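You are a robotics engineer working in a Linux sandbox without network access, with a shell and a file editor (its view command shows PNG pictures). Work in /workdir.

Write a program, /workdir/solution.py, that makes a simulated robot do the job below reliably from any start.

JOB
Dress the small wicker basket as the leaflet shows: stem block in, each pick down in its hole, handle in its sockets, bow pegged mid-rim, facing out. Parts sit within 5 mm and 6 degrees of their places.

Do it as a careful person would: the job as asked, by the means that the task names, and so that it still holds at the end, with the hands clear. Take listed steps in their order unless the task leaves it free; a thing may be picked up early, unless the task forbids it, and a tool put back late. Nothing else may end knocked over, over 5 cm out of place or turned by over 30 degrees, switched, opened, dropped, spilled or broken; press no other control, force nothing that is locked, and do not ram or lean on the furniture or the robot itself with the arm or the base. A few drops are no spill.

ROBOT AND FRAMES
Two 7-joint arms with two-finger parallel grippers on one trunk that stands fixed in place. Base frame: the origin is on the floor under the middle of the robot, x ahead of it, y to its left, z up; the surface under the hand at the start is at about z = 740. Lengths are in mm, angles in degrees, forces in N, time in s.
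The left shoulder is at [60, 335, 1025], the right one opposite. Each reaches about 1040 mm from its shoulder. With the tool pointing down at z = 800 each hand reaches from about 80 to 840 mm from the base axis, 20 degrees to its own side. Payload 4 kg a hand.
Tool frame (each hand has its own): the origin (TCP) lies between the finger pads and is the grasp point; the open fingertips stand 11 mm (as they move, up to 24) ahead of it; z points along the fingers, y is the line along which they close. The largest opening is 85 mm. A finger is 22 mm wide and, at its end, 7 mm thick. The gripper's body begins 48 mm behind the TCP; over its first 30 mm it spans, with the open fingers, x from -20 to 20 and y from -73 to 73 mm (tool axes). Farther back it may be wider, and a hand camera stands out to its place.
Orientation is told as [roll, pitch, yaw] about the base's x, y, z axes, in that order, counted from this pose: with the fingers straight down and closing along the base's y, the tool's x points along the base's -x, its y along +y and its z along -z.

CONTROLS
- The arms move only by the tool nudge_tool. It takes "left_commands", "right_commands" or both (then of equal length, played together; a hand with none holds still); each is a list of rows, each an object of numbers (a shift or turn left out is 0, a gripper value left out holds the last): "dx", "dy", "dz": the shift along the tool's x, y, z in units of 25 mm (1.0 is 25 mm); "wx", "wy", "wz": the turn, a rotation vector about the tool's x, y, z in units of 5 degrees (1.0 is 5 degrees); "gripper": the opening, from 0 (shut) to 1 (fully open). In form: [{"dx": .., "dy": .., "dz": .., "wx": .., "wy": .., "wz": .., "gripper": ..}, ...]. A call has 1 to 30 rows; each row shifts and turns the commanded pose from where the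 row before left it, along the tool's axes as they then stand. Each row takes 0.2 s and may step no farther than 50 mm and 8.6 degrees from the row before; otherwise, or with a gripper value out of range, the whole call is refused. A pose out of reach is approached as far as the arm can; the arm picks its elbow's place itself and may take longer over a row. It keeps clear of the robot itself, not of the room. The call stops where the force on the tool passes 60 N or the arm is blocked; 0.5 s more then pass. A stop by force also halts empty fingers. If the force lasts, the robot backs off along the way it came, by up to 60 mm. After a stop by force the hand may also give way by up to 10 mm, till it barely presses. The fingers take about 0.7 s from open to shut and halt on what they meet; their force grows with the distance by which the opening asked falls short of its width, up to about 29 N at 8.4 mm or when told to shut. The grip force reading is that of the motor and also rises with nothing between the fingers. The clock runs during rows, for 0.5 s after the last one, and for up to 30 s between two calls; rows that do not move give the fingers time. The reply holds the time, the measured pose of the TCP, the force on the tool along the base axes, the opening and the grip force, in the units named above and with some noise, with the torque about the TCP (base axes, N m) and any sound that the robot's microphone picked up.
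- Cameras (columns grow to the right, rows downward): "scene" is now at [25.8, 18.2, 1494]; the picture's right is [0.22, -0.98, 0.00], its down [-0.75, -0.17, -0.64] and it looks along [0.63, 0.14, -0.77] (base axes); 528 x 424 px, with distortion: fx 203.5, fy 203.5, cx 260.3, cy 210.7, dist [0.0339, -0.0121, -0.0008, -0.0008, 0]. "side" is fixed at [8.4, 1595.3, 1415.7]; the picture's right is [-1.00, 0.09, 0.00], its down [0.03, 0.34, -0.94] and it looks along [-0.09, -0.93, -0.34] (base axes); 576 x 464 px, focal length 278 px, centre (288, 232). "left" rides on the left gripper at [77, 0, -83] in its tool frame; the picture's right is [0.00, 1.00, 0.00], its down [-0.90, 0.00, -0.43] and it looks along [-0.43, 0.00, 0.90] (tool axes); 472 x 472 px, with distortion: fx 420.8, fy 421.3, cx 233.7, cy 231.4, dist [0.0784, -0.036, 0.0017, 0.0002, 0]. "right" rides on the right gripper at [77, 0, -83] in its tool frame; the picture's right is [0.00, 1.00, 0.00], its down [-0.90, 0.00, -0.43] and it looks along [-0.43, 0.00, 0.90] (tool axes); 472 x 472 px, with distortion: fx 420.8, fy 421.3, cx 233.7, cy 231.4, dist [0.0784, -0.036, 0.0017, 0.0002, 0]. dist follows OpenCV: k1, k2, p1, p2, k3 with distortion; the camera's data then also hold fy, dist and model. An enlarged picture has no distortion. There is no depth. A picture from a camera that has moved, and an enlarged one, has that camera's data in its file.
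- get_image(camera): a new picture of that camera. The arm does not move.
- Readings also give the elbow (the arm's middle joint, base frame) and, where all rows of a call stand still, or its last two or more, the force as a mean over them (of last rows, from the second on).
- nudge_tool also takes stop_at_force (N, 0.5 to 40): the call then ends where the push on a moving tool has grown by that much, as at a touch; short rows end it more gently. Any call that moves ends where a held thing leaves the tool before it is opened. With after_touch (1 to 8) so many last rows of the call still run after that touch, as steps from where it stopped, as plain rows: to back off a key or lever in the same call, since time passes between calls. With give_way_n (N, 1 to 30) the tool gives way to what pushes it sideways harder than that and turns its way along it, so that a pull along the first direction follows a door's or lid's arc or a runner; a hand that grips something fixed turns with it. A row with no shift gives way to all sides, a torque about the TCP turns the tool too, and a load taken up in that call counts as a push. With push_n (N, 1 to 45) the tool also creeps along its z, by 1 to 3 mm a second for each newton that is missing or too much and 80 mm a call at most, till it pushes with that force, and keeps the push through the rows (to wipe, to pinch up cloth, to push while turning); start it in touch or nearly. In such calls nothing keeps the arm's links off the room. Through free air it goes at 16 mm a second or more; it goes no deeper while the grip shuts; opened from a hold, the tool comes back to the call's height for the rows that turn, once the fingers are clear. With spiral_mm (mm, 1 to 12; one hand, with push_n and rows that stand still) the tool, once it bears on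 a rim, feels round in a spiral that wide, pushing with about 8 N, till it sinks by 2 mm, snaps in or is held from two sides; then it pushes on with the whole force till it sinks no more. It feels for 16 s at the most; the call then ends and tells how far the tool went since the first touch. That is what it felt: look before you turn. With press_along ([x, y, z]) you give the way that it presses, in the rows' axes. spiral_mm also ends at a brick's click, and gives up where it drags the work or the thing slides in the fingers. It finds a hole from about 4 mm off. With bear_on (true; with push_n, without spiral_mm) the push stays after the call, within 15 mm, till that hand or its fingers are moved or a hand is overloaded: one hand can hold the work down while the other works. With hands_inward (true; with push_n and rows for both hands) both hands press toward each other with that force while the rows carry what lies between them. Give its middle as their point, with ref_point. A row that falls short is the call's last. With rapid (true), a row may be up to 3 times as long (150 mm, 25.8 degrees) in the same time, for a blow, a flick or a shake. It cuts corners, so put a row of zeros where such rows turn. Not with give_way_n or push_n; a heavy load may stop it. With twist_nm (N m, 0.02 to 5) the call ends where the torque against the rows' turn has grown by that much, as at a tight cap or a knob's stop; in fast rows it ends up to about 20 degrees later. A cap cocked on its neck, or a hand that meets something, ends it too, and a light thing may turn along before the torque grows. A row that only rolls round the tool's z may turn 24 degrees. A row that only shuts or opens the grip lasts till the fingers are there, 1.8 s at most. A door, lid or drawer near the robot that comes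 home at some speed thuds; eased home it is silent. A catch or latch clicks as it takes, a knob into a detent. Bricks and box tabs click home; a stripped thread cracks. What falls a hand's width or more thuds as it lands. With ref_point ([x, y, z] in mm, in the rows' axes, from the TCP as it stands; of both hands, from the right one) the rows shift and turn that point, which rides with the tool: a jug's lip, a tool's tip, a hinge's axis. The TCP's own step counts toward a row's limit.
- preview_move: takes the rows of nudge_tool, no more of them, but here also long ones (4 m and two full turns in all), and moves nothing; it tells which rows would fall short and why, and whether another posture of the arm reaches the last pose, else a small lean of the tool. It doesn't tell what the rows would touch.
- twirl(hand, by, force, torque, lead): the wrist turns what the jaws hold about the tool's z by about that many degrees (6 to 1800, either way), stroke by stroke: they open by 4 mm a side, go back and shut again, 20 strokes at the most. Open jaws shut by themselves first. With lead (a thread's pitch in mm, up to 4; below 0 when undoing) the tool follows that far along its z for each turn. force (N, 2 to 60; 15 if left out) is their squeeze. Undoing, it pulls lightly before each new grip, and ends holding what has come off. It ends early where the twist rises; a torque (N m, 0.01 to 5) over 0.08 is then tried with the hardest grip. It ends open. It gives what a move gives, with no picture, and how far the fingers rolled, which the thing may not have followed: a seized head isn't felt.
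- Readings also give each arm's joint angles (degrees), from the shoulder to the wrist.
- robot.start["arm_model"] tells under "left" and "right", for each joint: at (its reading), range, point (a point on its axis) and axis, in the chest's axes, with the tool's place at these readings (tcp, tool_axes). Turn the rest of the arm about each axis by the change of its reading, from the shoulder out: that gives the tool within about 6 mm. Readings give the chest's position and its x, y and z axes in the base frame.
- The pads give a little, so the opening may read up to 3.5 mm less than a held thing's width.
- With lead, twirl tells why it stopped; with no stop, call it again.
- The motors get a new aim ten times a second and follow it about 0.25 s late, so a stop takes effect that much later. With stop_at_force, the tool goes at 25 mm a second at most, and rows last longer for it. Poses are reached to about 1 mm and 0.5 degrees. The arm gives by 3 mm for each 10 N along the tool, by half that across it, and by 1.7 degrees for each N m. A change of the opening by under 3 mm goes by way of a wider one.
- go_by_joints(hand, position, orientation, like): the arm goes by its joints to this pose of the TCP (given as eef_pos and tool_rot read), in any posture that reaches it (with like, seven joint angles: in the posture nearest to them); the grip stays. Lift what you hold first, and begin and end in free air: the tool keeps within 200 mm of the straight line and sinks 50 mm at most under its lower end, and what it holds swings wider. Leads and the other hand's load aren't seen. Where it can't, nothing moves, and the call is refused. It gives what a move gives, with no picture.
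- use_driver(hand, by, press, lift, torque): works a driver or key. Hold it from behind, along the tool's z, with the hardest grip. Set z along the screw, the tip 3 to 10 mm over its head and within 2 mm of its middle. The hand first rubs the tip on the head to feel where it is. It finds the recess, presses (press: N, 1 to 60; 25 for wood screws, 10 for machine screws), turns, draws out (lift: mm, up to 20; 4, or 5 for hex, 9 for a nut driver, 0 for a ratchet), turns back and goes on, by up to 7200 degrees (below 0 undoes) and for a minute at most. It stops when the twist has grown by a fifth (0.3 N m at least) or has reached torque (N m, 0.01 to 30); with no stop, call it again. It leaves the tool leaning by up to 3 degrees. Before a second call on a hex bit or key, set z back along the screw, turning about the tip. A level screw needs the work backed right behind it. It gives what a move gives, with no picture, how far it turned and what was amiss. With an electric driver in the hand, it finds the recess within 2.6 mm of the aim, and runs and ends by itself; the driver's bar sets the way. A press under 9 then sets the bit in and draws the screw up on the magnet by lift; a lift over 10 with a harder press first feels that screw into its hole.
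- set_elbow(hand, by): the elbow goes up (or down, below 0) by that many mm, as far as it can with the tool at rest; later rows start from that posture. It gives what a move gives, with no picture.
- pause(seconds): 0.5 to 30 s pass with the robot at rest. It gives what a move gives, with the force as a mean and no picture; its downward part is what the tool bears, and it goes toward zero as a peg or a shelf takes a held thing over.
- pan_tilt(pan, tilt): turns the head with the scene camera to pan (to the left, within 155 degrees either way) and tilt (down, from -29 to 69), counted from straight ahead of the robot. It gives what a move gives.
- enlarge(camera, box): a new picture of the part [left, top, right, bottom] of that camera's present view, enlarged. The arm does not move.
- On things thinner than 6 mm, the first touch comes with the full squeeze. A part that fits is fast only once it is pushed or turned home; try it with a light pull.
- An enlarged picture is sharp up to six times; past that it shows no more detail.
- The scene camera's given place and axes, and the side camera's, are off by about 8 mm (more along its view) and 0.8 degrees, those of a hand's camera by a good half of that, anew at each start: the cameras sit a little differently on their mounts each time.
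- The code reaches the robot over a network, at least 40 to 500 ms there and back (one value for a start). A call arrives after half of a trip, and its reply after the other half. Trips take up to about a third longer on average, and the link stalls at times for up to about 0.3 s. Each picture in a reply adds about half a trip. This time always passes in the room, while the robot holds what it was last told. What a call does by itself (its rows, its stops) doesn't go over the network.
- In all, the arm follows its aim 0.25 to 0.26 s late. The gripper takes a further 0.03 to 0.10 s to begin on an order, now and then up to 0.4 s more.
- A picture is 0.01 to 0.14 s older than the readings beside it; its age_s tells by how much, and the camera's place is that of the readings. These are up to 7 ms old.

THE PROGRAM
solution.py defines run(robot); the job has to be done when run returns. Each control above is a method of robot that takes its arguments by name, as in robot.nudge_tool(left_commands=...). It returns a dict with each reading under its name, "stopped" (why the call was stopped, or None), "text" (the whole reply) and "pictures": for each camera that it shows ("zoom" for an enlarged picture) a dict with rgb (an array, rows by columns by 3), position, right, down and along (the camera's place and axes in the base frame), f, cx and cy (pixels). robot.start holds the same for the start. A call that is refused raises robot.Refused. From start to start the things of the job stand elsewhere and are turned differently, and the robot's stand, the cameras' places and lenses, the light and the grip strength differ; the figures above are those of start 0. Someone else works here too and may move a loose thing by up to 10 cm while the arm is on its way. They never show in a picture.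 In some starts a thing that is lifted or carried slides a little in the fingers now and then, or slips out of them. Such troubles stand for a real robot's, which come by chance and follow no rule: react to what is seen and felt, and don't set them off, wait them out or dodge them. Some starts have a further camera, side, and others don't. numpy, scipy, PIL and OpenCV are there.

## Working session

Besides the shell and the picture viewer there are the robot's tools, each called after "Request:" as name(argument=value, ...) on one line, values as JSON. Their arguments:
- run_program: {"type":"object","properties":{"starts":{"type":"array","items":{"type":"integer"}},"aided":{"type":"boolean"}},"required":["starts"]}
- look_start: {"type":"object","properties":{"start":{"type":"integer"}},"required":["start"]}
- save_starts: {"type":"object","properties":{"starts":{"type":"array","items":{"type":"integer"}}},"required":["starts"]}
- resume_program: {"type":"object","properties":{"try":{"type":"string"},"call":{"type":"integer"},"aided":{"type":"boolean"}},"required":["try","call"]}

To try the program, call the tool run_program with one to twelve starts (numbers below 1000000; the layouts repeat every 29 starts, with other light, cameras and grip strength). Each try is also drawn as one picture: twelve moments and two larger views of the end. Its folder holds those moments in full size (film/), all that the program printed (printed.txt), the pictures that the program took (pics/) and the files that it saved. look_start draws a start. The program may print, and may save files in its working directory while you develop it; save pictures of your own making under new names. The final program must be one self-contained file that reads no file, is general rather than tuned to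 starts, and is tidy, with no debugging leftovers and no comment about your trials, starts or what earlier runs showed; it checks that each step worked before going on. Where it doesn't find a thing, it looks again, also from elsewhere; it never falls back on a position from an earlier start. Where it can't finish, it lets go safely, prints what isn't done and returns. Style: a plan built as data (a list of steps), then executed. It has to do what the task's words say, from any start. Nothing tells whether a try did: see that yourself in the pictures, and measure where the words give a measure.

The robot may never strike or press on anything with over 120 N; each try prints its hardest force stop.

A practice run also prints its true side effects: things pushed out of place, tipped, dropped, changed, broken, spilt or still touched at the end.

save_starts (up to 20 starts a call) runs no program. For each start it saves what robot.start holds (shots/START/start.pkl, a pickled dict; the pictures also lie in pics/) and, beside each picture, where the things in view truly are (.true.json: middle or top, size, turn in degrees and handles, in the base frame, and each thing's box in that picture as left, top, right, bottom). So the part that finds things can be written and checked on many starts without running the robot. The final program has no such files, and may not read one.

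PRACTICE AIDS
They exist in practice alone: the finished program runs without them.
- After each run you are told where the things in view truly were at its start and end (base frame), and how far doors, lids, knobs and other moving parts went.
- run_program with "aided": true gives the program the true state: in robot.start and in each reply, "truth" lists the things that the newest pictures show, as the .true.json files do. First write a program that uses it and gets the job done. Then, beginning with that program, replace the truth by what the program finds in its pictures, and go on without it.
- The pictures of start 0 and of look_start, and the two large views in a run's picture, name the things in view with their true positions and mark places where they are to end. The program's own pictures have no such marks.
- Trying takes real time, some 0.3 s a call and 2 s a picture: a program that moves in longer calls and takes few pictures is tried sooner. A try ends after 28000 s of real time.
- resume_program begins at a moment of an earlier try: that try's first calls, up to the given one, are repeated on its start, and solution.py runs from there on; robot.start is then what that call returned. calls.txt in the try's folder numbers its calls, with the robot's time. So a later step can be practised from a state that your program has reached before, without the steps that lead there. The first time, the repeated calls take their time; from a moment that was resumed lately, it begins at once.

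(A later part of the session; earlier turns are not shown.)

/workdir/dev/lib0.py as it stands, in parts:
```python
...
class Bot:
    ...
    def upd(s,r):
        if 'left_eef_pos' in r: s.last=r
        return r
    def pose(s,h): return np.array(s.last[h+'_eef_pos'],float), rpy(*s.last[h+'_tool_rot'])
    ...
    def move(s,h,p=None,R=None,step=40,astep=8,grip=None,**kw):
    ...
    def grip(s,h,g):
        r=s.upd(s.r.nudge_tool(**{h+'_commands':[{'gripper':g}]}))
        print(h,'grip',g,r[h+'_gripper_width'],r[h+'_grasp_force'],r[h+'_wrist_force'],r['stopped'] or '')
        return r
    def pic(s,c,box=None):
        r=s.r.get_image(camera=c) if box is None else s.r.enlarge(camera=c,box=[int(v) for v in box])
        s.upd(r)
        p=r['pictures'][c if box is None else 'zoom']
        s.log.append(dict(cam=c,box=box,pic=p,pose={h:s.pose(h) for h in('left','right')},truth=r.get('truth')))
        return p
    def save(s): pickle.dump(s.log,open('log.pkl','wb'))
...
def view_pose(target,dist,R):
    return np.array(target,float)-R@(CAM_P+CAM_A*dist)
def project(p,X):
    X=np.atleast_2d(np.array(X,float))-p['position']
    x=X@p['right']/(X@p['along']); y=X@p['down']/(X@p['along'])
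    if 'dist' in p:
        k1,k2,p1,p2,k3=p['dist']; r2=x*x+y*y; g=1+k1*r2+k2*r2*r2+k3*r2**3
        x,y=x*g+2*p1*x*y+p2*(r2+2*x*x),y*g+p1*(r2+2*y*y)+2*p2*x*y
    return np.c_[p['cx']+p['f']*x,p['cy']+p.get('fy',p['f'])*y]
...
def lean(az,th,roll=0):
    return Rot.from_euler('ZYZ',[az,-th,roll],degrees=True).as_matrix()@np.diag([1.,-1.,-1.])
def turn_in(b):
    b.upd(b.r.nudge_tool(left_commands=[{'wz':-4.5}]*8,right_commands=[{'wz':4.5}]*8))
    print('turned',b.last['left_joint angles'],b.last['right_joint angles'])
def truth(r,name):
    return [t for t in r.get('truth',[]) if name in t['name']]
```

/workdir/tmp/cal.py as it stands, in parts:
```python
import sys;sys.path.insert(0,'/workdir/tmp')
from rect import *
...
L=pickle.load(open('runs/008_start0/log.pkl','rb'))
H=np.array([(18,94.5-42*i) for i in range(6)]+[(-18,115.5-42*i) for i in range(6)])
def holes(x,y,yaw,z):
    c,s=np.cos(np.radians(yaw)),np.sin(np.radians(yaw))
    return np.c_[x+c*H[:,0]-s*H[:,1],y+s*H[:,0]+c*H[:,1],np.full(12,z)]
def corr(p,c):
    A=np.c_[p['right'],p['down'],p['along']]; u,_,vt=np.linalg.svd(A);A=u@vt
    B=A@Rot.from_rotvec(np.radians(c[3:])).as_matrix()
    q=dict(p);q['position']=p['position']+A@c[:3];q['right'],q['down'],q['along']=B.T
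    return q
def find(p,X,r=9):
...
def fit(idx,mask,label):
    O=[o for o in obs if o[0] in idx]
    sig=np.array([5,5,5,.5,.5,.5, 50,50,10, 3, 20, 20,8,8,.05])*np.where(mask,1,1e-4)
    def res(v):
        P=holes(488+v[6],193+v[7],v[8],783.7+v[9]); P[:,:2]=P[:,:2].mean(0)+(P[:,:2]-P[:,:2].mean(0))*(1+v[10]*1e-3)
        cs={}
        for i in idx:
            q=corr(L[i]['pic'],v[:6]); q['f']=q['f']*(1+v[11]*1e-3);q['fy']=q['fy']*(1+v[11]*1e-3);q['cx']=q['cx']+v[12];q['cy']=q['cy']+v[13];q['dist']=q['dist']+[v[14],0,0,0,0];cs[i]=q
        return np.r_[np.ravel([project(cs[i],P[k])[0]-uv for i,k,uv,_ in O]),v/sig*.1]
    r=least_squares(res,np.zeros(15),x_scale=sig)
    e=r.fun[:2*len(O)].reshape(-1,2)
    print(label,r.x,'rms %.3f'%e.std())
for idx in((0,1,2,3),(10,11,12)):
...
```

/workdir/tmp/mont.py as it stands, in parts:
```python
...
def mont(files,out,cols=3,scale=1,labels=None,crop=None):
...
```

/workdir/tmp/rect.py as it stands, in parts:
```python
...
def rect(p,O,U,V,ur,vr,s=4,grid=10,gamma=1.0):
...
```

Request:
run_program(starts=[0,3], aided=true)

```text
start 0: the program ran to its end; ended at 112 s after 89 calls; force stops 0; side effects: none; picture: runs/009_start0/film.png
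truly, at the start (base frame, mm): small wicker basket middle [623.0, 144.0, 795.0], turned -87.0 degrees; drilled stem block middle [488.0, 193.0, 762.0], turned -90.0 degrees; red berry pick middle [495.0, -141.0, 827.0], turned -90.0 degrees; cotton boll pick middle [420.0, 383.0, 825.0], turned -90.0 degrees; yellow star pick middle [421.0, -64.0, 833.0], turned -90.0 degrees; yellow star pick middle [496.0, 460.0, 833.0], turned -90.0 degrees; cotton boll pick middle [420.0, -141.0, 825.0], turned -90.0 degrees; red berry pick middle [421.0, 459.0, 827.0], turned -90.0 degrees; eucalyptus pick middle [494.0, 383.0, 835.0], turned -90.0 degrees; willow leaf pick middle [569.0, -64.0, 853.0], turned -90.0 degrees; willow leaf pick middle [569.0, 460.0, 853.0], turned -90.0 degrees; willow leaf pick middle [569.0, -140.0, 853.0], turned -90.0 degrees; willow leaf pick middle [569.0, 385.0, 853.0], turned -90.0 degrees; eucalyptus pick middle [494.0, -65.0, 835.0], turned -90.0 degrees; twisted basket handle middle [555.0, 558.0, 849.0], turned 0.0 degrees; pegged gingham bow middle [539.0, -238.0, 826.0], turned -90.0 degrees
truly, at the end (base frame, mm): small wicker basket middle [623.0, 144.0, 795.0], turned -87.0 degrees; drilled stem block middle [488.0, 193.0, 762.0], turned -90.0 degrees; red berry pick middle [495.0, -141.0, 827.0], turned -90.0 degrees; cotton boll pick middle [420.0, 383.0, 825.0], turned -90.0 degrees; yellow star pick middle [421.0, -64.0, 833.0], turned -90.0 degrees; yellow star pick middle [496.0, 460.0, 833.0], turned -90.0 degrees; cotton boll pick middle [420.0, -141.0, 825.0], turned -90.0 degrees; red berry pick middle [421.0, 459.0, 827.0], turned -90.0 degrees; eucalyptus pick middle [494.0, 383.0, 835.0], turned -90.0 degrees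; willow leaf pick middle [569.0, -64.0, 853.0], turned -90.0 degrees; willow leaf pick middle [569.0, 460.0, 853.0], turned -90.0 degrees; willow leaf pick middle [569.0, -140.0, 853.0], turned -90.0 degrees; willow leaf pick middle [569.0, 385.0, 853.0], turned -90.0 degrees; eucalyptus pick middle [494.0, -65.0, 835.0], turned -90.0 degrees; twisted basket handle middle [555.0, 558.0, 849.0], turned 0.0 degrees; pegged gingham bow middle [539.0, -238.0, 826.0], turned -90.0 degrees
turned [84.2, 16.7, 91.6, 85.3, -16.8, 94.8, 5.9] [64.3, 24.0, 56.0, 70.7, -19.7, 95.1, -12.6]
moved [400.4, -350.5, 1098.9] [-0.3, 10.1, -179.9] 5.8
pause [400.3, -350.6, 1098.9] [0.0, 10.0, -179.9] 7.0
pause [400.3, -350.7, 1099.0] [0.0, 10.0, -179.9] 8.2
pause [400.3, -350.7, 1098.9] [0.0, 10.0, -179.9] 9.4
zero [400.3, -350.7, 1098.9] [0.0, 10.0, -179.9] 10.2
zero [400.3, -350.7, 1098.9] [0.0, 10.0, -179.9] 11.1
zero [400.3, -350.7, 1098.9] [0.0, 10.0, -179.9] 12.0
dy.5 [400.3, -350.7, 1098.9] [0.0, 10.0, -179.9] 12.9
dy.5 [400.3, -350.7, 1098.9] [0.0, 10.0, -179.9] 13.8
dy.5 [400.6, -351.9, 1098.9] [0.0, 10.0, -179.9] 14.6
dy.5 [400.6, -351.9, 1098.8] [0.0, 10.0, -179.9] 15.5
-dy.5 [400.6, -351.9, 1098.9] [0.0, 10.0, -179.9] 16.4
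-dy.5 [400.6, -351.9, 1098.8] [0.0, 10.0, -179.9] 17.3
-dy.5 [400.4, -350.7, 1098.9] [0.0, 10.0, -179.9] 18.2
-dy.5 [400.4, -350.7, 1098.9] [0.0, 10.0, -179.9] 19.1
-120 [399.8, -227.6, 1099.0] [0.1, 10.0, -179.9] 20.5
pause [399.9, -228.2, 1099.2] [0.0, 10.0, -179.9] 21.7
+120 [398.8, -349.5, 1098.1] [-0.3, 10.0, -179.9] 23.0
pause [399.0, -349.0, 1098.1] [0.0, 10.0, -179.9] 24.1
-120 [398.4, -230.7, 1098.9] [0.0, 10.0, -179.9] 26.2
pause [398.4, -230.7, 1098.9] [0.0, 10.0, -179.9] 27.4
+120 [400.0, -349.3, 1097.7] [0.0, 10.0, -179.9] 29.4
pause [400.0, -349.3, 1097.7] [0.0, 10.0, -179.9] 30.6

start 3: the program ran to its end; ended at 151 s after 89 calls; force stops 0; side effects: none; picture: runs/009_start3/film.png
truly, at the start (base frame, mm): small wicker basket middle [634.0, 178.0, 795.0], turned -93.0 degrees; drilled stem block middle [453.0, 106.0, 762.0], turned -86.0 degrees; red berry pick middle [495.0, -141.0, 827.0], turned -90.0 degrees; cotton boll pick middle [420.0, 383.0, 825.0], turned -90.0 degrees; yellow star pick middle [421.0, -64.0, 833.0], turned -90.0 degrees; yellow star pick middle [496.0, 460.0, 833.0], turned -90.0 degrees; cotton boll pick middle [420.0, -141.0, 825.0], turned -90.0 degrees; red berry pick middle [421.0, 459.0, 827.0], turned -90.0 degrees; eucalyptus pick middle [494.0, 383.0, 835.0], turned -90.0 degrees; willow leaf pick middle [569.0, -64.0, 853.0], turned -90.0 degrees; willow leaf pick middle [569.0, 460.0, 853.0], turned -90.0 degrees; willow leaf pick middle [569.0, -140.0, 853.0], turned -90.0 degrees; willow leaf pick middle [569.0, 385.0, 853.0], turned -90.0 degrees; eucalyptus pick middle [494.0, -65.0, 835.0], turned -90.0 degrees; twisted basket handle middle [555.0, 558.0, 849.0], turned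 0.0 degrees; pegged gingham bow middle [539.0, -238.0, 826.0], turned -90.0 degrees
truly, at the end (base frame, mm): small wicker basket middle [634.0, 178.0, 795.0], turned -93.0 degrees; drilled stem block middle [453.0, 106.0, 762.0], turned -86.0 degrees; red berry pick middle [495.0, -141.0, 827.0], turned -90.0 degrees; cotton boll pick middle [420.0, 383.0, 825.0], turned -90.0 degrees; yellow star pick middle [421.0, -64.0, 833.0], turned -90.0 degrees; yellow star pick middle [496.0, 460.0, 833.0], turned -90.0 degrees; cotton boll pick middle [420.0, -141.0, 825.0], turned -90.0 degrees; red berry pick middle [421.0, 459.0, 827.0], turned -90.0 degrees; eucalyptus pick middle [494.0, 383.0, 835.0], turned -90.0 degrees; willow leaf pick middle [569.0, -64.0, 853.0], turned -90.0 degrees; willow leaf pick middle [569.0, 460.0, 853.0], turned -90.0 degrees; willow leaf pick middle [569.0, -140.0, 853.0], turned -90.0 degrees; willow leaf pick middle [569.0, 385.0, 853.0], turned -90.0 degrees; eucalyptus pick middle [494.0, -65.0, 835.0], turned -90.0 degrees; twisted basket handle middle [555.0, 558.0, 849.0], turned 0.0 degrees; pegged gingham bow middle [539.0, -238.0, 826.0], turned -90.0 degrees
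turned [82.8, 17.2, 89.1, 86.2, -17.2, 93.3, 5.0] [74.6, 28.1, 79.2, 81.2, -27.8, 92.8, 1.4]
moved [402.5, -352.1, 1101.4] [-0.2, 10.0, -179.6] 5.9
pause [402.7, -351.6, 1101.5] [0.1, 9.9, -179.6] 7.4
pause [402.7, -351.6, 1101.5] [0.1, 9.9, -179.6] 8.9
pause [402.7, -351.6, 1101.5] [0.1, 9.9, -179.6] 10.4
zero [402.7, -351.6, 1101.5] [0.1, 9.9, -179.6] 11.5
zero [402.7, -351.6, 1101.5] [0.1, 9.9, -179.6] 12.7
zero [402.7, -351.6, 1101.5] [0.1, 9.9, -179.6] 13.9
dy.5 [402.7, -351.5, 1100.4] [0.1, 9.9, -179.6] 15.1
dy.5 [401.7, -352.1, 1100.7] [0.1, 9.9, -179.6] 16.3
dy.5 [402.2, -352.2, 1100.7] [0.1, 9.9, -179.6] 17.4
dy.5 [401.8, -352.7, 1100.7] [0.1, 9.9, -179.6] 18.6
-dy.5 [401.7, -351.9, 1100.8] [0.1, 9.9, -179.6] 19.8
-dy.5 [401.7, -351.9, 1100.7] [0.1, 9.9, -179.6] 21.0
-dy.5 [401.3, -350.9, 1100.6] [0.1, 9.9, -179.6] 22.2
-dy.5 [401.4, -350.9, 1100.6] [0.1, 9.9, -179.6] 23.4
-120 [403.4, -231.0, 1100.0] [0.2, 9.9, -179.6] 25.1
pause [403.4, -231.1, 1100.0] [0.1, 9.9, -179.6] 26.6
+120 [401.3, -351.8, 1099.9] [0.0, 9.9, -179.6] 28.3
pause [402.1, -351.2, 1099.9] [0.1, 9.9, -179.6] 29.8
-120 [401.6, -231.0, 1099.1] [0.1, 9.9, -179.6] 32.2
pause [401.5, -230.9, 1099.0] [0.1, 9.9, -179.6] 33.6
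+120 [401.6, -350.9, 1102.2] [0.1, 9.9, -179.6] 35.9
pause [401.7, -350.9, 1102.2] [0.1, 9.9, -179.6] 37.4
```

```bash
cd /workdir; ls runs
```

```text
003_start0
004_start0
005_start0
006_start0
007_start0
008_start0
009_start0
009_start3
```

```bash
cd /workdir; cat > tmp/cal2.py <<'E'
import sys;sys.path.insert(0,'/workdir/tmp')
from rect import *
from scipy.optimize import least_squares
src=open('tmp/cal.py').read()
exec(src[src.index('H=np.array'):src.index('obs=[]')])
np.set_printoptions(precision=2,suppress=True,linewidth=170)
def holes_in(p,B):
    # coarse shift search
    P=holes(*B,783.7)
    im=rect(p,[B[0],B[1],783.7],[1,0,0],[0,1,0],(-90,90),(-170,170),1,grid=0).astype(np.float32)[...,0]
    dog=cv2.GaussianBlur(im,(0,0),5)-cv2.GaussianBlur(im,(0,0),2)
    best=max(((sum(dog[int(round(X[1]-B[1]+170+dy)),int(round(X[0]-B[0]+90+dx))] for X in P),dx,dy) for dx in range(-24,25) for dy in range(-24,25)))
    out=[]
    for k,X in enumerate(P+[best[1],best[2],0]):
        uv=project(p,X)[0]
        if not(15<uv[0]<p['rgb'].shape[1]-15 and 15<uv[1]<p['rgb'].shape[0]-15) or ('dist' in p and uv[1]>300 and (uv[0]<90 or uv[0]>370)): continue
        Y,dia=find(p,X,6)
        if 5<dia<8: out.append((k,project(p,Y)[0]))
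    return out
for run,B in (('009_start0',(488,193,0)),('009_start3',(453,106,4))):
    L=pickle.load(open(f'runs/{run}/log.pkl','rb'))
    obs=[(i,k,uv) for i in range(20) for k,uv in holes_in(L[i]['pic'],B)]
    def fit(idx,mask,label,detail=False):
        O=[o for o in obs if o[0] in idx]
        sig=np.array([5,5,5,.5,.5,.5, 50,50,10, 3, 20, 20,8,8,.05])*np.where(mask,1,1e-4)
        def res(v):
            P=holes(B[0]+v[6],B[1]+v[7],B[2]+v[8],783.7+v[9]); P[:,:2]=P[:,:2].mean(0)+(P[:,:2]-P[:,:2].mean(0))*(1+v[10]*1e-3)
            cs={}
            for i in idx:
                q=corr(L[i]['pic'],v[:6]); q['f']=q['f']*(1+v[11]*1e-3);q['fy']=q['fy']*(1+v[11]*1e-3);q['cx']=q['cx']+v[12];q['cy']=q['cy']+v[13];q['dist']=q['dist']+[v[14],0,0,0,0];cs[i]=q
            return np.r_[np.ravel([project(cs[i],P[k])[0]-uv for i,k,uv in O]),v/sig*.1]
        r=least_squares(res,np.zeros(15),x_scale=sig)
        e=r.fun[:2*len(O)].reshape(-1,2)
        print(label,r.x,'rms %.3f'%e.std())
        if detail:
            for i in idx:
                m=np.array([o[0]==i for o in O]); print('      ',i,m.sum(),e[m].mean(0),e[m].std(0))
    print(run)
    for idx in(range(10),range(10,20)):
        fit(idx,[1]*9+[0,0,0,0,0,0],'base')
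        fit(idx,[1]*9+[1,0,1,0,0,0],'f z ',True)
        fit(idx,[1]*9+[1,1,1,1,1,1],'all ')
E
python3 tmp/cal2.py 2>/dev/null
```

```text
009_start0
base [ 2.84 -2.25 -3.65 -0.18 -0.2   0.66 -0.6   0.06 -0.7   0.   -0.   -0.   -0.   -0.   -0.  ] rms 0.233
f z  [ 2.84 -2.24 -2.89 -0.17 -0.2   0.7  -0.6   0.07 -0.73  0.09 -0.   -2.98 -0.   -0.   -0.  ] rms 0.229
       0 12 [ 0.07 -0.03] [0.13 0.08]
       1 12 [ 0.14 -0.13] [0.06 0.06]
       2 12 [ 0.29 -0.04] [0.1  0.16]
       3 12 [-0.41  0.08] [0.14 0.26]
       4 12 [-0.09 -0.09] [0.18 0.12]
       5 12 [-0.11  0.02] [0.42 0.16]
       6 12 [ 0.11 -0.13] [0.1 0.1]
       7 12 [-0.1   0.22] [0.09 0.1 ]
       8 12 [0.18 0.03] [0.1  0.08]
       9 12 [-0.06  0.07] [0.28 0.21]
all  [ 2.83 -2.22 -2.52 -0.16 -0.28  0.67 -0.6   0.09 -0.71  0.11 -4.84  1.18 -0.59 -0.11 -0.  ] rms 0.226
base [-5.52 -0.15  0.89 -0.18 -0.04  0.75 -0.05 -1.03 -0.69  0.    0.    0.   -0.   -0.    0.  ] rms 0.276
f z  [-5.4  -0.03 -0.19 -0.15 -0.05  0.58 -0.04 -1.11 -0.52  0.89 -0.    0.79 -0.   -0.    0.  ] rms 0.218
       10 12 [-0.12 -0.25] [0.13 0.08]
       11 12 [0.12 0.02] [0.16 0.13]
       12 12 [-0.06  0.09] [0.13 0.22]
       13 12 [-0.25 -0.11] [0.15 0.08]
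       14 12 [-0.09  0.1 ] [0.18 0.12]
       15 11 [-0.22  0.11] [0.28 0.16]
       16 12 [ 0.26 -0.02] [0.08 0.08]
       17 12 [ 0.12 -0.13] [0.14 0.14]
       18 11 [ 0.22 -0.09] [0.23 0.11]
       19 12 [0.05 0.3 ] [0.14 0.08]
all  [-5.35 -0.07 -0.28  0.   -0.26  0.41 -0.02 -1.06 -0.36  0.88 -7.09  7.58 -1.55 -1.21  0.01] rms 0.207
009_start3
base [-1.27  1.33 -2.38 -0.05  0.04  0.59 -0.62 -0.61 -0.37 -0.   -0.   -0.   -0.   -0.   -0.  ] rms 0.241
f z  [-1.27  1.33 -2.14 -0.05  0.04  0.61 -0.62 -0.61 -0.39 -0.    0.   -0.83 -0.   -0.   -0.  ] rms 0.241
       0 12 [0.43 0.11] [0.12 0.08]
       1 12 [ 0.11 -0.03] [0.12 0.11]
       2 12 [-0.08 -0.09] [0.1  0.14]
       3 12 [-0.19 -0.03] [0.11 0.18]
       4 12 [-0.04  0.07] [0.16 0.15]
       5 12 [-0.36 -0.04] [0.53 0.16]
       6 12 [-0.01  0.11] [0.13 0.15]
       7 12 [ 0.19 -0.08] [0.1  0.12]
       8 12 [-0.17 -0.02] [0.08 0.06]
       9 12 [0.16 0.01] [0.27 0.17]
all  [ -1.19   1.32  -1.67   0.17  -0.21   0.67  -0.66  -0.61  -0.45   0.03   8.27 -10.01  -1.7   -1.65  -0.01] rms 0.225
base [ 5.65  2.23 -2.18 -0.49  0.67  0.72 -0.55  0.24 -0.36  0.   -0.   -0.   -0.   -0.    0.  ] rms 0.234
f z  [ 5.69  2.27 -2.34 -0.48  0.67  0.75 -0.55  0.18 -0.39  0.61 -0.   -1.44 -0.   -0.    0.  ] rms 0.203
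       10 12 [0.05 0.09] [0.16 0.14]
       11 12 [ 0.2  -0.25] [0.14 0.18]
       12 12 [-0.14  0.22] [0.15 0.17]
       13 12 [-0.2  -0.03] [0.13 0.13]
       14 12 [-0.13  0.01] [0.16 0.11]
       15 11 [-0.15 -0.08] [0.23 0.21]
       16 12 [0.18 0.11] [0.16 0.13]
       17 12 [ 0.16 -0.1 ] [0.14 0.09]
       18 11 [0.13 0.04] [0.1  0.17]
       19 12 [-0.1  -0.02] [0.09 0.11]
all  [  5.58   2.31  -2.59  -0.38   0.57   0.77  -0.54   0.21  -0.41   0.56 -32.69  32.97  -0.47  -0.51   0.01] rms 0.186
```

```bash
cd /workdir; cat > tmp/cal3.py <<'E'
exec(open('tmp/cal2.py').read().split('for run,B in')[0])
for run,B in (('009_start0',(488,193,0)),('009_start3',(453,106,4))):
    L=pickle.load(open(f'runs/{run}/log.pkl','rb'))
    obs=[(i,k,uv) for i in range(20) for k,uv in holes_in(L[i]['pic'],B)]
    for idx in(range(10),range(10,20)):
        O=[o for o in obs if o[0] in idx]
        P0=holes(*B,783.7)
        def res(v):
            P=P0+v[6:].reshape(12,3)
            cs={i:corr(L[i]['pic'],v[:6]) for i in idx}
            return np.r_[np.ravel([project(cs[i],P[k])[0]-uv for i,k,uv in O]),v*1e-3]
        r=least_squares(res,np.zeros(42))
        e=r.fun[:2*len(O)].reshape(-1,2)
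        print(r.x[:6],'rms %.3f'%e.std()); print(r.x[6:].reshape(12,3).T)
E
python3 tmp/cal3.py 2>/dev/null
```

```text
[ 2.82 -2.23 -2.6  -0.17 -0.2   0.66] rms 0.215
[[ 0.43 -0.05 -0.56 -1.06 -1.58 -2.08  0.88  0.4  -0.07 -0.56 -1.16 -1.71]
 [-0.49 -0.3  -0.13  0.05  0.22  0.27 -0.13  0.03  0.12  0.36  0.42  0.63]
 [ 0.04  0.02  0.28  0.11  0.19 -0.2  -0.08 -0.07  0.29  0.22  0.27  0.28]]
[-5.44 -0.08 -0.28 -0.16 -0.04  0.69] rms 0.183
[[ 0.94  0.5   0.04 -0.42 -0.9  -1.32  1.34  0.82  0.34 -0.06 -0.58 -1.1 ]
 [-1.17 -1.16 -1.18 -1.2  -1.34 -1.46 -0.82 -0.86 -0.95 -0.93 -1.04 -1.11]
 [ 0.85  0.71  0.71  0.56  0.83  0.73  0.84  0.96  1.03  0.9   1.12  1.21]]
[-1.26  1.33 -2.11 -0.05  0.03  0.51] rms 0.224
[[-0.2  -0.38 -0.62 -0.84 -1.04 -1.2   0.05 -0.22 -0.44 -0.61 -0.88 -1.09]
 [-0.72 -0.67 -0.63 -0.55 -0.62 -0.49 -0.58 -0.52 -0.54 -0.52 -0.66 -0.37]
 [-0.13 -0.19  0.05  0.02  0.04  0.2  -0.19 -0.3  -0.01  0.19  0.02  0.49]]
[ 5.69  2.28 -1.9  -0.48  0.66  0.78] rms 0.185
[[ 0.04 -0.23 -0.64 -0.91 -1.15 -1.37  0.41  0.13 -0.24 -0.56 -0.9  -1.16]
 [-0.13 -0.09 -0.13  0.08  0.27  0.21  0.11  0.2   0.27  0.32  0.46  0.61]
 [ 0.53  0.65  0.82  0.7   0.62  0.42  0.58  0.6   0.57  0.4   0.76  0.56]]
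```

```bash
cd /workdir; python3 -c "
import sys;sys.path.insert(0,'tmp')
from rect import *; from mont import mont
ims=[]
for i in range(29):
    d=pickle.load(open(f'shots/{i}/start.pkl','rb'))
    ims.append(d['pictures']['right']['rgb'])
    p=d['pictures']['scene']; print(i,p['f'],p['position'],p['rgb'].shape,d['pictures']['right']['f'],d['pictures']['left']['f'],d['pictures']['right']['rgb'].shape)
mont(ims,'tmp/a.png',8,0.5,list(range(29)))
"
```

```text
0 203.5 [  25.8   18.2 1494. ] (424, 528, 3) 420.8 420.8 (472, 472, 3)
1 252.5 [  33.6   14.  1504.7] (424, 528, 3) 420.8 420.8 (472, 472, 3)
2 230.1 [  25.6    9.6 1491.8] (424, 528, 3) 420.8 420.8 (472, 472, 3)
3 206.0 [  23.5   22.3 1492.4] (424, 528, 3) 420.8 420.8 (472, 472, 3)
4 236.0 [  24.4   22.  1493.4] (424, 528, 3) 420.8 420.8 (472, 472, 3)
5 213.9 [  23.6   20.2 1491.7] (424, 528, 3) 420.8 420.8 (472, 472, 3)
6 252.2 [  27.8   20.2 1497.4] (424, 528, 3) 420.8 420.8 (472, 472, 3)
7 248.4 [  24.2   22.4 1493.2] (424, 528, 3) 420.8 420.8 (472, 472, 3)
8 238.2 [  33.2    4.9 1502.4] (424, 528, 3) 420.8 420.8 (472, 472, 3)
9 244.5 [  25.1    9.5 1491.1] (424, 528, 3) 420.8 420.8 (472, 472, 3)
10 220.7 [  21.9   22.1 1490.2] (424, 528, 3) 420.8 420.8 (472, 472, 3)
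11 262.8 [  24.2   18.1 1491.8] (424, 528, 3) 420.8 420.8 (472, 472, 3)
12 253.2 [  25.6   22.8 1495.2] (424, 528, 3) 420.8 420.8 (472, 472, 3)
13 260.3 [  25.1   14.4 1492. ] (424, 528, 3) 420.8 420.8 (472, 472, 3)
14 229.4 [  23.    15.7 1489.8] (424, 528, 3) 420.8 420.8 (472, 472, 3)
15 222.3 [  26.9   20.1 1496. ] (424, 528, 3) 420.8 420.8 (472, 472, 3)
16 256.7 [  24.7   22.4 1493.9] (424, 528, 3) 420.8 420.8 (472, 472, 3)
17 237.6 [  24.3   15.  1491.2] (424, 528, 3) 420.8 420.8 (472, 472, 3)
18 262.0 [  20.6   17.8 1487.4] (424, 528, 3) 420.8 420.8 (472, 472, 3)
19 232.2 [  24.9   22.1 1494. ] (424, 528, 3) 420.8 420.8 (472, 472, 3)
20 261.6 [  17.3   17.5 1483.9] (424, 528, 3) 420.8 420.8 (472, 472, 3)
21 275.0 [  25.    22.1 1494.3] (424, 528, 3) 420.8 420.8 (472, 472, 3)
22 216.8 [  27.8   14.2 1495.6] (424, 528, 3) 420.8 420.8 (472, 472, 3)
23 269.5 [  23.4    8.4 1488.9] (424, 528, 3) 420.8 420.8 (472, 472, 3)
24 263.0 [  25.6   10.9 1492.1] (424, 528, 3) 420.8 420.8 (472, 472, 3)
25 220.2 [  24.6   19.2 1492.7] (424, 528, 3) 420.8 420.8 (472, 472, 3)
26 221.8 [  35.1   16.  1508.3] (424, 528, 3) 420.8 420.8 (472, 472, 3)
27 225.0 [  26.2    9.4 1492.5] (424, 528, 3) 420.8 420.8 (472, 472, 3)
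28 258.0 [  23.6   22.5 1492.6] (424, 528, 3) 420.8 420.8 (472, 472, 3)
```

View /workdir/tmp/a.png

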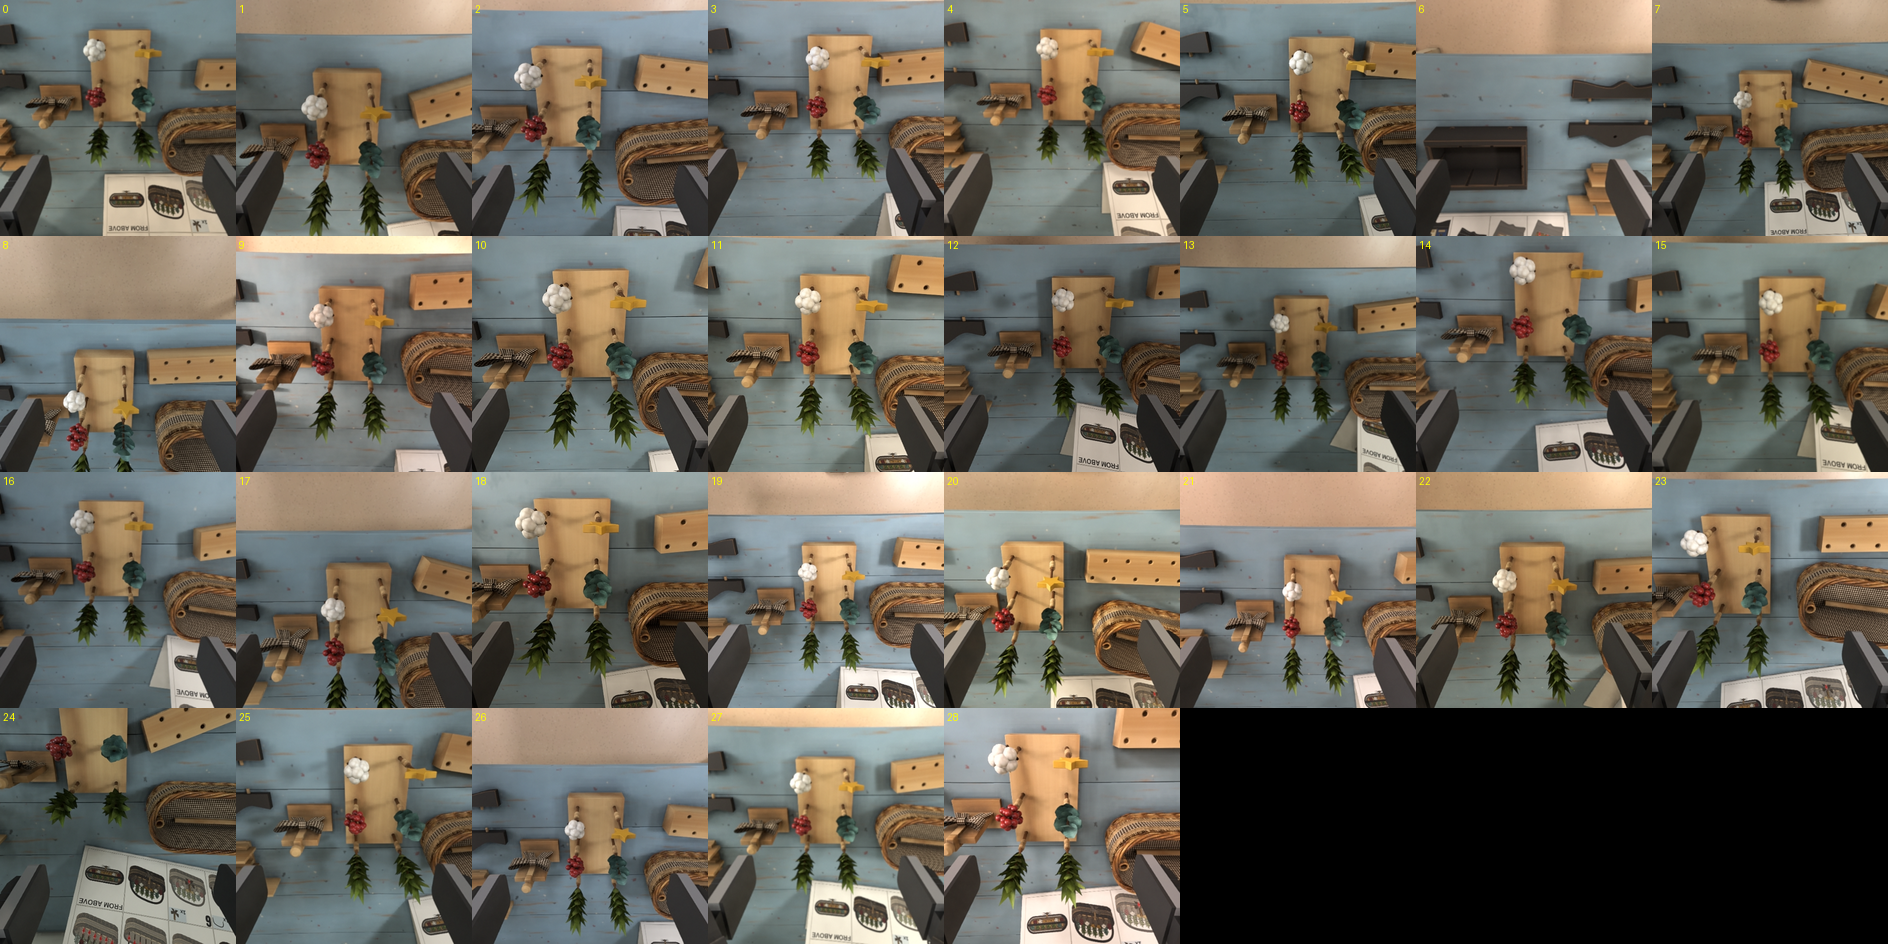

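```bash
cd /workdir; cat >> tmp/rect.py <<'E'
def corr(p,c):
    c=np.array(c,float)
    A=np.c_[p['right'],p['down'],p['along']]; u,_,vt=np.linalg.svd(A);A=u@vt
    B=A@Rot.from_rotvec(np.radians(c[3:])).as_matrix()
    q=dict(p);q['position']=p['position']+A@c[:3];q['right'],q['down'],q['along']=B.T
    return q
C0={'left':[2.84,-2.25,-3.3,-0.18,-0.2,0.1],'right':[-5.5,-0.15,0.5,-0.18,-0.04,0.1],'scene':[0]*6}
def cp(l): return corr(l['pic'],C0[l['cam']])
E
python3 -c "
import sys;sys.path.insert(0,'tmp')
from rect import *; from mont import mont
L=pickle.load(open('runs/008_start0/log.pkl','rb'))
a=np.radians(3.3); U=np.array([np.sin(a),-np.cos(a),0]); V=np.array([-np.cos(a),-np.sin(a),0])
ims=[]
for i,s in ((5,1),(8,1),(6,-1),(9,-1)):
    ims.append(rect(cp(L[i]),np.array([622.7,144,845])+U*141*s,U,V,(-25,25),(-25,25),8,grid=5))
mont(ims,'tmp/b.png',4)
big=[rect(cp(L[4]),[622.7,144,845],U,V,(-170,170),(-70,70),4.7,grid=10),rect(cp(L[4]),[622.7,144,756],U,V,(-170,170),(-50,50),4.7,grid=10,gamma=.6)]
from PIL import Image
M=np.zeros((400+658+470,1600,3),np.uint8); M[:400]=np.array(Image.open('tmp/b.png'))[:400,:1600]; M[400:400+658,:1598]=big[0][:658,:1598]; M[1058:,:1598]=big[1][:470,:1598]
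Image.fromarray(M).save('tmp/a.png')
"
cat > dev/e7.py <<'E'
def run(robot):
    b=Bot(robot); b.verbose=False
    turn_in(b)
    def view(h,X,az,th,d,half=None):
        R=lean(az,th); b.move(h,view_pose(X,d,R),R); b.upd(robot.pause(seconds=0.5))
        return b.pic(h) if half is None else b.pic(h,[234-half,231-half,234+half,231+half])
    view('left',[495,421,780],0,25,400,150)
    view('left',[555,558,780],0,25,420)
    view('left',[495,421,830],60,65,400,150)
    view('left',[555,558,850],80,60,440)
    b.move('left',[450,300,1100],lean(0,10))
    view('right',[495,-102,780],0,25,400,150)
    view('right',[539,-238,830],0,25,330,90)
    view('right',[539,-238,830],80,80,330,110)
    view('right',[539,-238,830],35,70,300,110)
    b.verbose=True
    R=lean(0,0)
    b.move('right',[545,-238,960],R,grip=0.5)
    b.move('right',[545,-238,884+24-28],R,step=15)
    b.grip('right',0); b.pic('right')
    for i in range(5):
        b.move('right',b.pose('right')[0]+[0,0,12],R,step=5)
    b.move('right',[470,60,960],R)
    view('left',[470,60,900],-90,80,300,110); print(truth(b.last,'bow'))
    b.move('right',None,lean(70,0)); b.pic('left',[124,121,344,341])
    b.move('right',None,lean(0,0))
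    b.move('left',[450,350,1100],lean(0,10))
    a=np.radians(3.3)
    t=np.array([622.7-56*np.cos(a),144-56*np.sin(a),0])
    R=lean(3.3,0)
    b.move('right',t+[0,0,975],R); b.move('right',t+[0,0,965],R); b.pic('right')
    for i in range(14):
        r=b.move('right',t+[0,0,955-6*i],R,step=3,stop_at_force=6)
        if r['stopped']: break
    b.pic('right'); print(truth(b.last,'bow'),truth(b.last,'wicker'))
    b.grip('right',0.5)
    b.move('right',t+[0,0,1000],R); b.pic('right')
    b.pic('scene',[225,165,305,235]); print(truth(b.last,'bow'),truth(b.last,'wicker'))
    b.save()
E
cat dev/lib0.py dev/e7.py > solution.py
```

```text
(no output)
```

View /workdir/tmp/a.png

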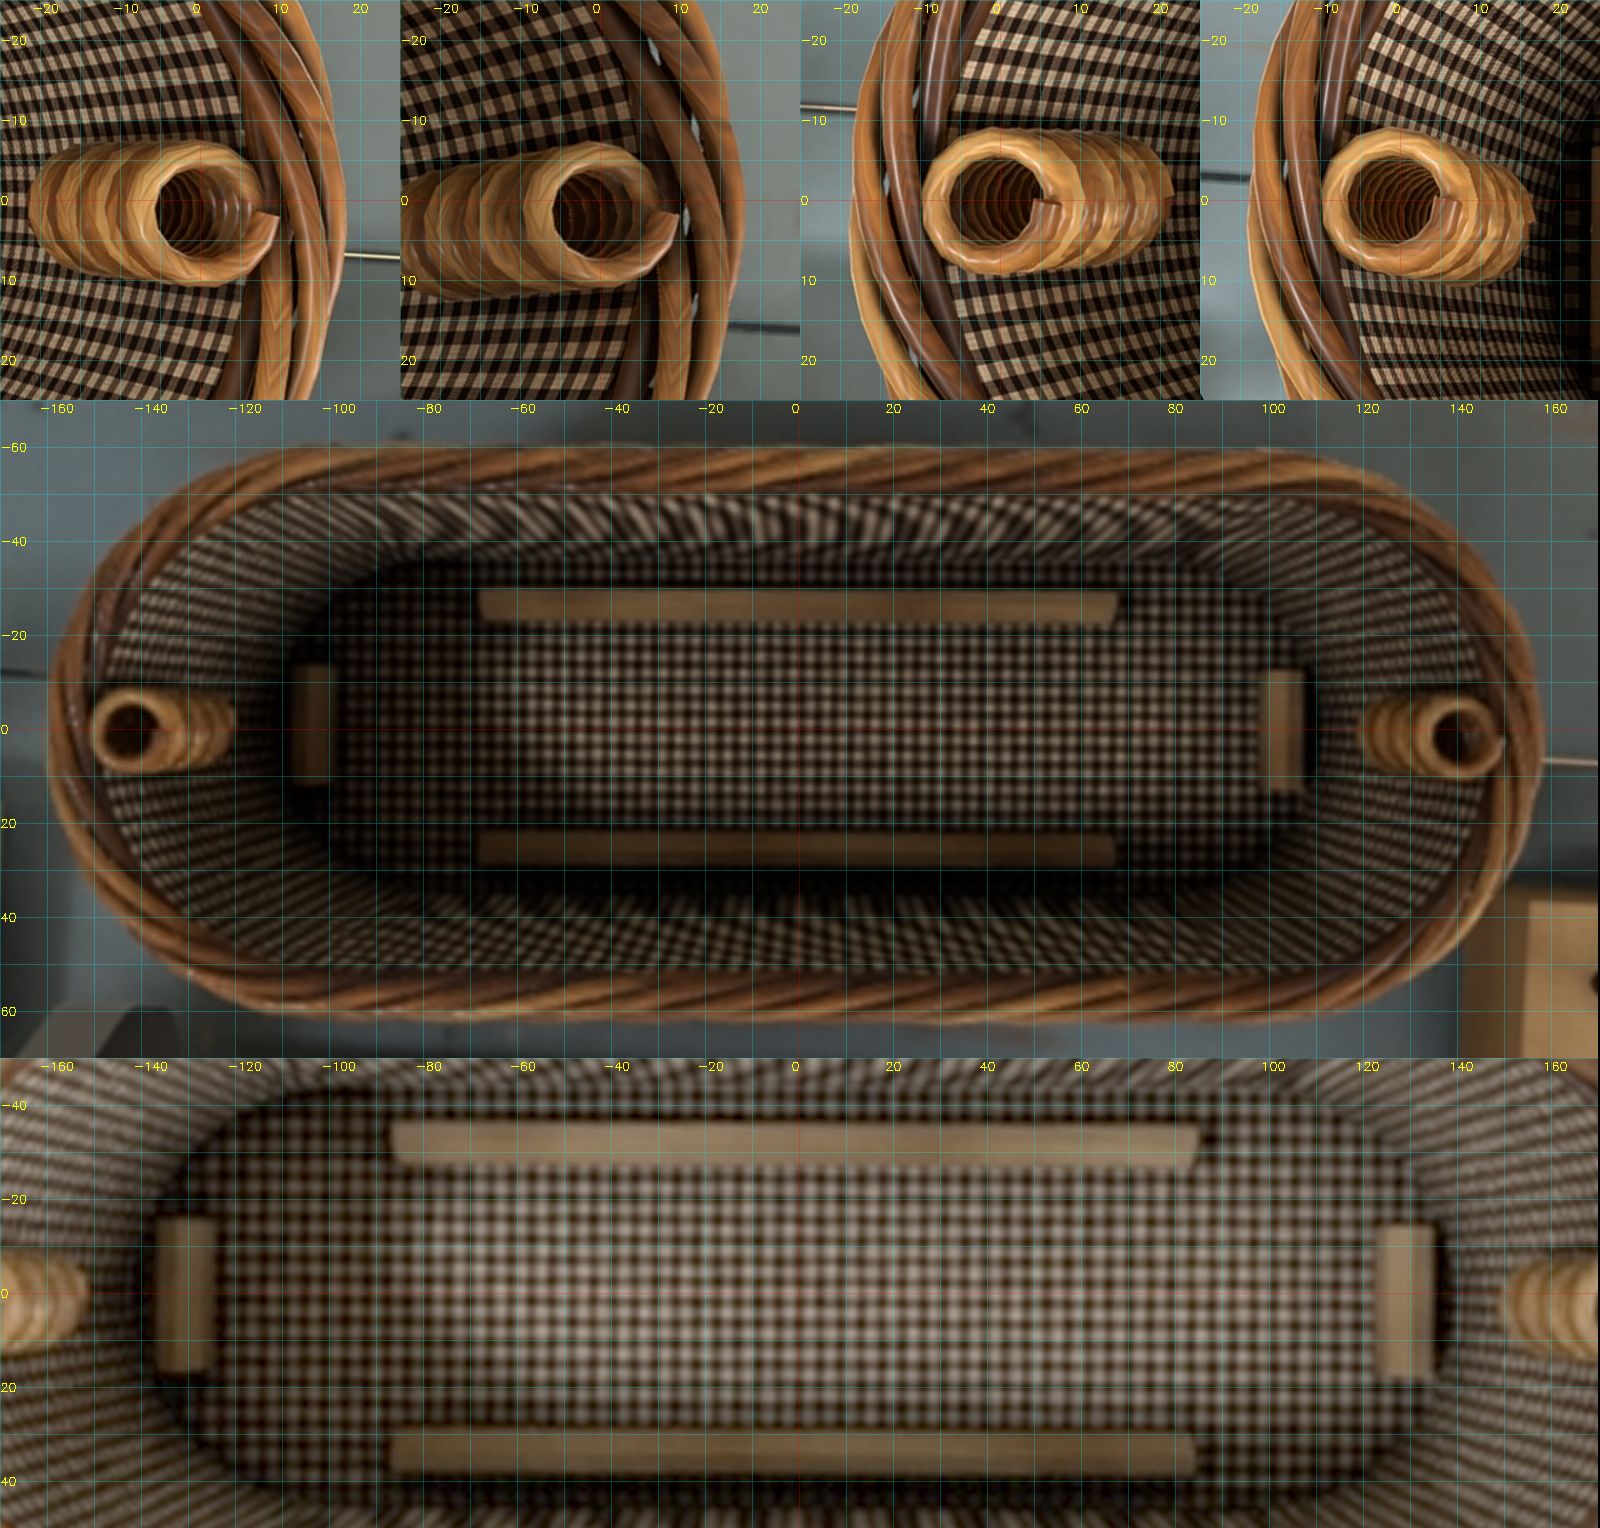

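Request:
run_program(starts=[0], aided=true)

```text
start 0: the program ran to its end; ended at 97 s after 65 calls; force stops 0; side effects: none; picture: runs/010_start0/film.png
truly, at the start (base frame, mm): small wicker basket middle [623.0, 144.0, 795.0], turned -87.0 degrees; drilled stem block middle [488.0, 193.0, 762.0], turned -90.0 degrees; red berry pick middle [495.0, -141.0, 827.0], turned -90.0 degrees; cotton boll pick middle [420.0, 383.0, 825.0], turned -90.0 degrees; yellow star pick middle [421.0, -64.0, 833.0], turned -90.0 degrees; yellow star pick middle [496.0, 460.0, 833.0], turned -90.0 degrees; cotton boll pick middle [420.0, -141.0, 825.0], turned -90.0 degrees; red berry pick middle [421.0, 459.0, 827.0], turned -90.0 degrees; eucalyptus pick middle [494.0, 383.0, 835.0], turned -90.0 degrees; willow leaf pick middle [569.0, -64.0, 853.0], turned -90.0 degrees; willow leaf pick middle [569.0, 460.0, 853.0], turned -90.0 degrees; willow leaf pick middle [569.0, -140.0, 853.0], turned -90.0 degrees; willow leaf pick middle [569.0, 385.0, 853.0], turned -90.0 degrees; eucalyptus pick middle [494.0, -65.0, 835.0], turned -90.0 degrees; twisted basket handle middle [555.0, 558.0, 849.0], turned 0.0 degrees; pegged gingham bow middle [539.0, -238.0, 826.0], turned -90.0 degrees
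truly, at the end (base frame, mm): small wicker basket middle [623.0, 144.0, 795.0], turned -87.0 degrees; drilled stem block middle [488.0, 193.0, 762.0], turned -90.0 degrees; red berry pick middle [496.0, -140.0, 827.0], turned 85.0 degrees; cotton boll pick middle [420.0, 383.0, 825.0], turned -90.0 degrees; yellow star pick middle [421.0, -64.0, 833.0], turned -90.0 degrees; yellow star pick middle [496.0, 460.0, 833.0], turned -90.0 degrees; cotton boll pick middle [420.0, -141.0, 825.0], turned -90.0 degrees; red berry pick middle [421.0, 459.0, 827.0], turned -90.0 degrees; eucalyptus pick middle [494.0, 383.0, 835.0], turned -90.0 degrees; willow leaf pick middle [572.0, -61.0, 853.0], turned -101.0 degrees; willow leaf pick middle [569.0, 460.0, 853.0], turned -90.0 degrees; willow leaf pick middle [569.0, -140.0, 853.0], turned -90.0 degrees; willow leaf pick middle [569.0, 385.0, 853.0], turned -90.0 degrees; eucalyptus pick middle [495.0, -65.0, 835.0], turned 137.0 degrees; twisted basket handle middle [555.0, 558.0, 849.0], turned 0.0 degrees; pegged gingham bow middle [596.0, 139.0, 801.0], turned -89.0 degrees
.1] w 16.9 J [43.1, 63.9, 2.2, 18.2, -2.0, 97.6, -39.2] 
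right to [566.8 140.8 937. ] [   0.     0.  -176.7] err [ 0.9 -0.1 -0.9] 0.4 F [-0.5, 0.3, -0.4] w 16.9 J [42.9, 65.2, 2.1, 16.7, -2.1, 98.3, -38.7] 
right to [566.8 140.8 931. ] [   0.     0.  -176.7] err [-0.5  0.6  0.1] 0.4 F [0.8, 0.1, -0.2] w 16.9 J [43.2, 63.7, 2.1, 20.8, -1.9, 95.2, -38.8] 
right to [566.8 140.8 925. ] [   0.     0.  -176.7] err [-0.5 -0.2  0.3] 0.5 F [0.2, 0.0, 0.1] w 16.9 J [43.4, 63.8, 2.4, 21.6, -1.7, 94.6, -39.4] 
right to [566.8 140.8 919. ] [   0.     0.  -176.7] err [ 0.4 -0.2  0.3] 0.4 F [-0.3, -0.6, 0.8] w 16.9 J [43.0, 64.4, 2.0, 21.5, -2.1, 94.3, -39.1] 
right to [566.8 140.8 913. ] [   0.     0.  -176.7] err [ 0.2  0.1 -0.4] 0.3 F [0.7, -0.1, 0.1] w 16.9 J [43.2, 63.6, 2.1, 24.6, -1.8, 91.7, -38.7] 
right to [566.8 140.8 907. ] [   0.     0.  -176.7] err [0.1 1.3 0. ] 0.2 F [0.1, -1.6, 0.2] w 16.9 J [43.2, 63.7, 2.1, 25.3, -1.9, 90.9, -39.2] 
right to [566.8 140.8 901. ] [   0.     0.  -176.7] err [-0.4 -1.4  0.3] 0.2 F [0.3, -0.4, 0.8] w 16.9 J [43.2, 63.0, 2.0, 27.8, -1.8, 89.0, -39.1] 
right to [566.8 140.8 895. ] [   0.     0.  -176.7] err [ 0.3  0.1 -0.6] 0.5 F [-0.7, -0.4, -0.5] w 16.9 J [43.0, 64.2, 1.9, 26.4, -2.0, 89.6, -38.6] 
right to [566.8 140.8 889. ] [   0.     0.  -176.7] err [ 0.2 -0.6  0.3] 0.5 F [0.6, -0.1, -0.4] w 16.9 J [43.4, 63.8, 2.3, 28.4, -1.6, 87.9, -39.2] 
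right to [566.8 140.8 883. ] [   0.     0.  -176.7] err [-0.2  0.3 -0.2] 0.4 F [0.5, -0.8, -0.1] w 16.9 J [43.2, 63.6, 1.9, 30.0, -1.8, 86.3, -38.7] 
right to [566.8 140.8 877. ] [   0.     0.  -176.7] err [0.3 0.5 0. ] 0.5 F [0.3, 0.7, 0.1] w 16.9 J [43.1, 64.4, 1.9, 29.3, -2.0, 86.6, -39.0] 
[{'name': 'pegged gingham bow', 'centre': [599.0, 139.0, 834.0], 'size': [82.0, 36.0, 116.0], 'yaw': -93.0, 'tilt': 49, 'foot_top_z': [779.0, 888.0]}] [{'name': 'small wicker basket', 'centre': [623.0, 144.0, 795.0], 'size': [319.0, 123.0, 110.0], 'yaw': -87.0, 'tilt': 0, 'foot_top_z': [740.0, 850.0]}]
right grip 0.5 42.2 0.1 [0.4, -0.7, 0.6] 
right to [ 566.8  140.8 1000. ] [   0.     0.  -176.7] err [ -1.4  -0.2 -29. ] 0.3 F [-0.3, 0.1, -0.1] w 42.2 J [42.9, 68.8, 2.4, 1.8, -2.4, 109.1, -39.7] 
[{'name': 'pegged gingham bow', 'centre': [596.0, 139.0, 801.0], 'size': [82.0, 36.0, 116.0], 'yaw': -89.0, 'tilt': 26, 'foot_top_z': [741.0, 861.0]}] [{'name': 'small wicker basket', 'centre': [623.0, 144.0, 795.0], 'size': [319.0, 123.0, 110.0], 'yaw': -87.0, 'tilt': 0, 'foot_top_z': [740.0, 850.0]}]
```

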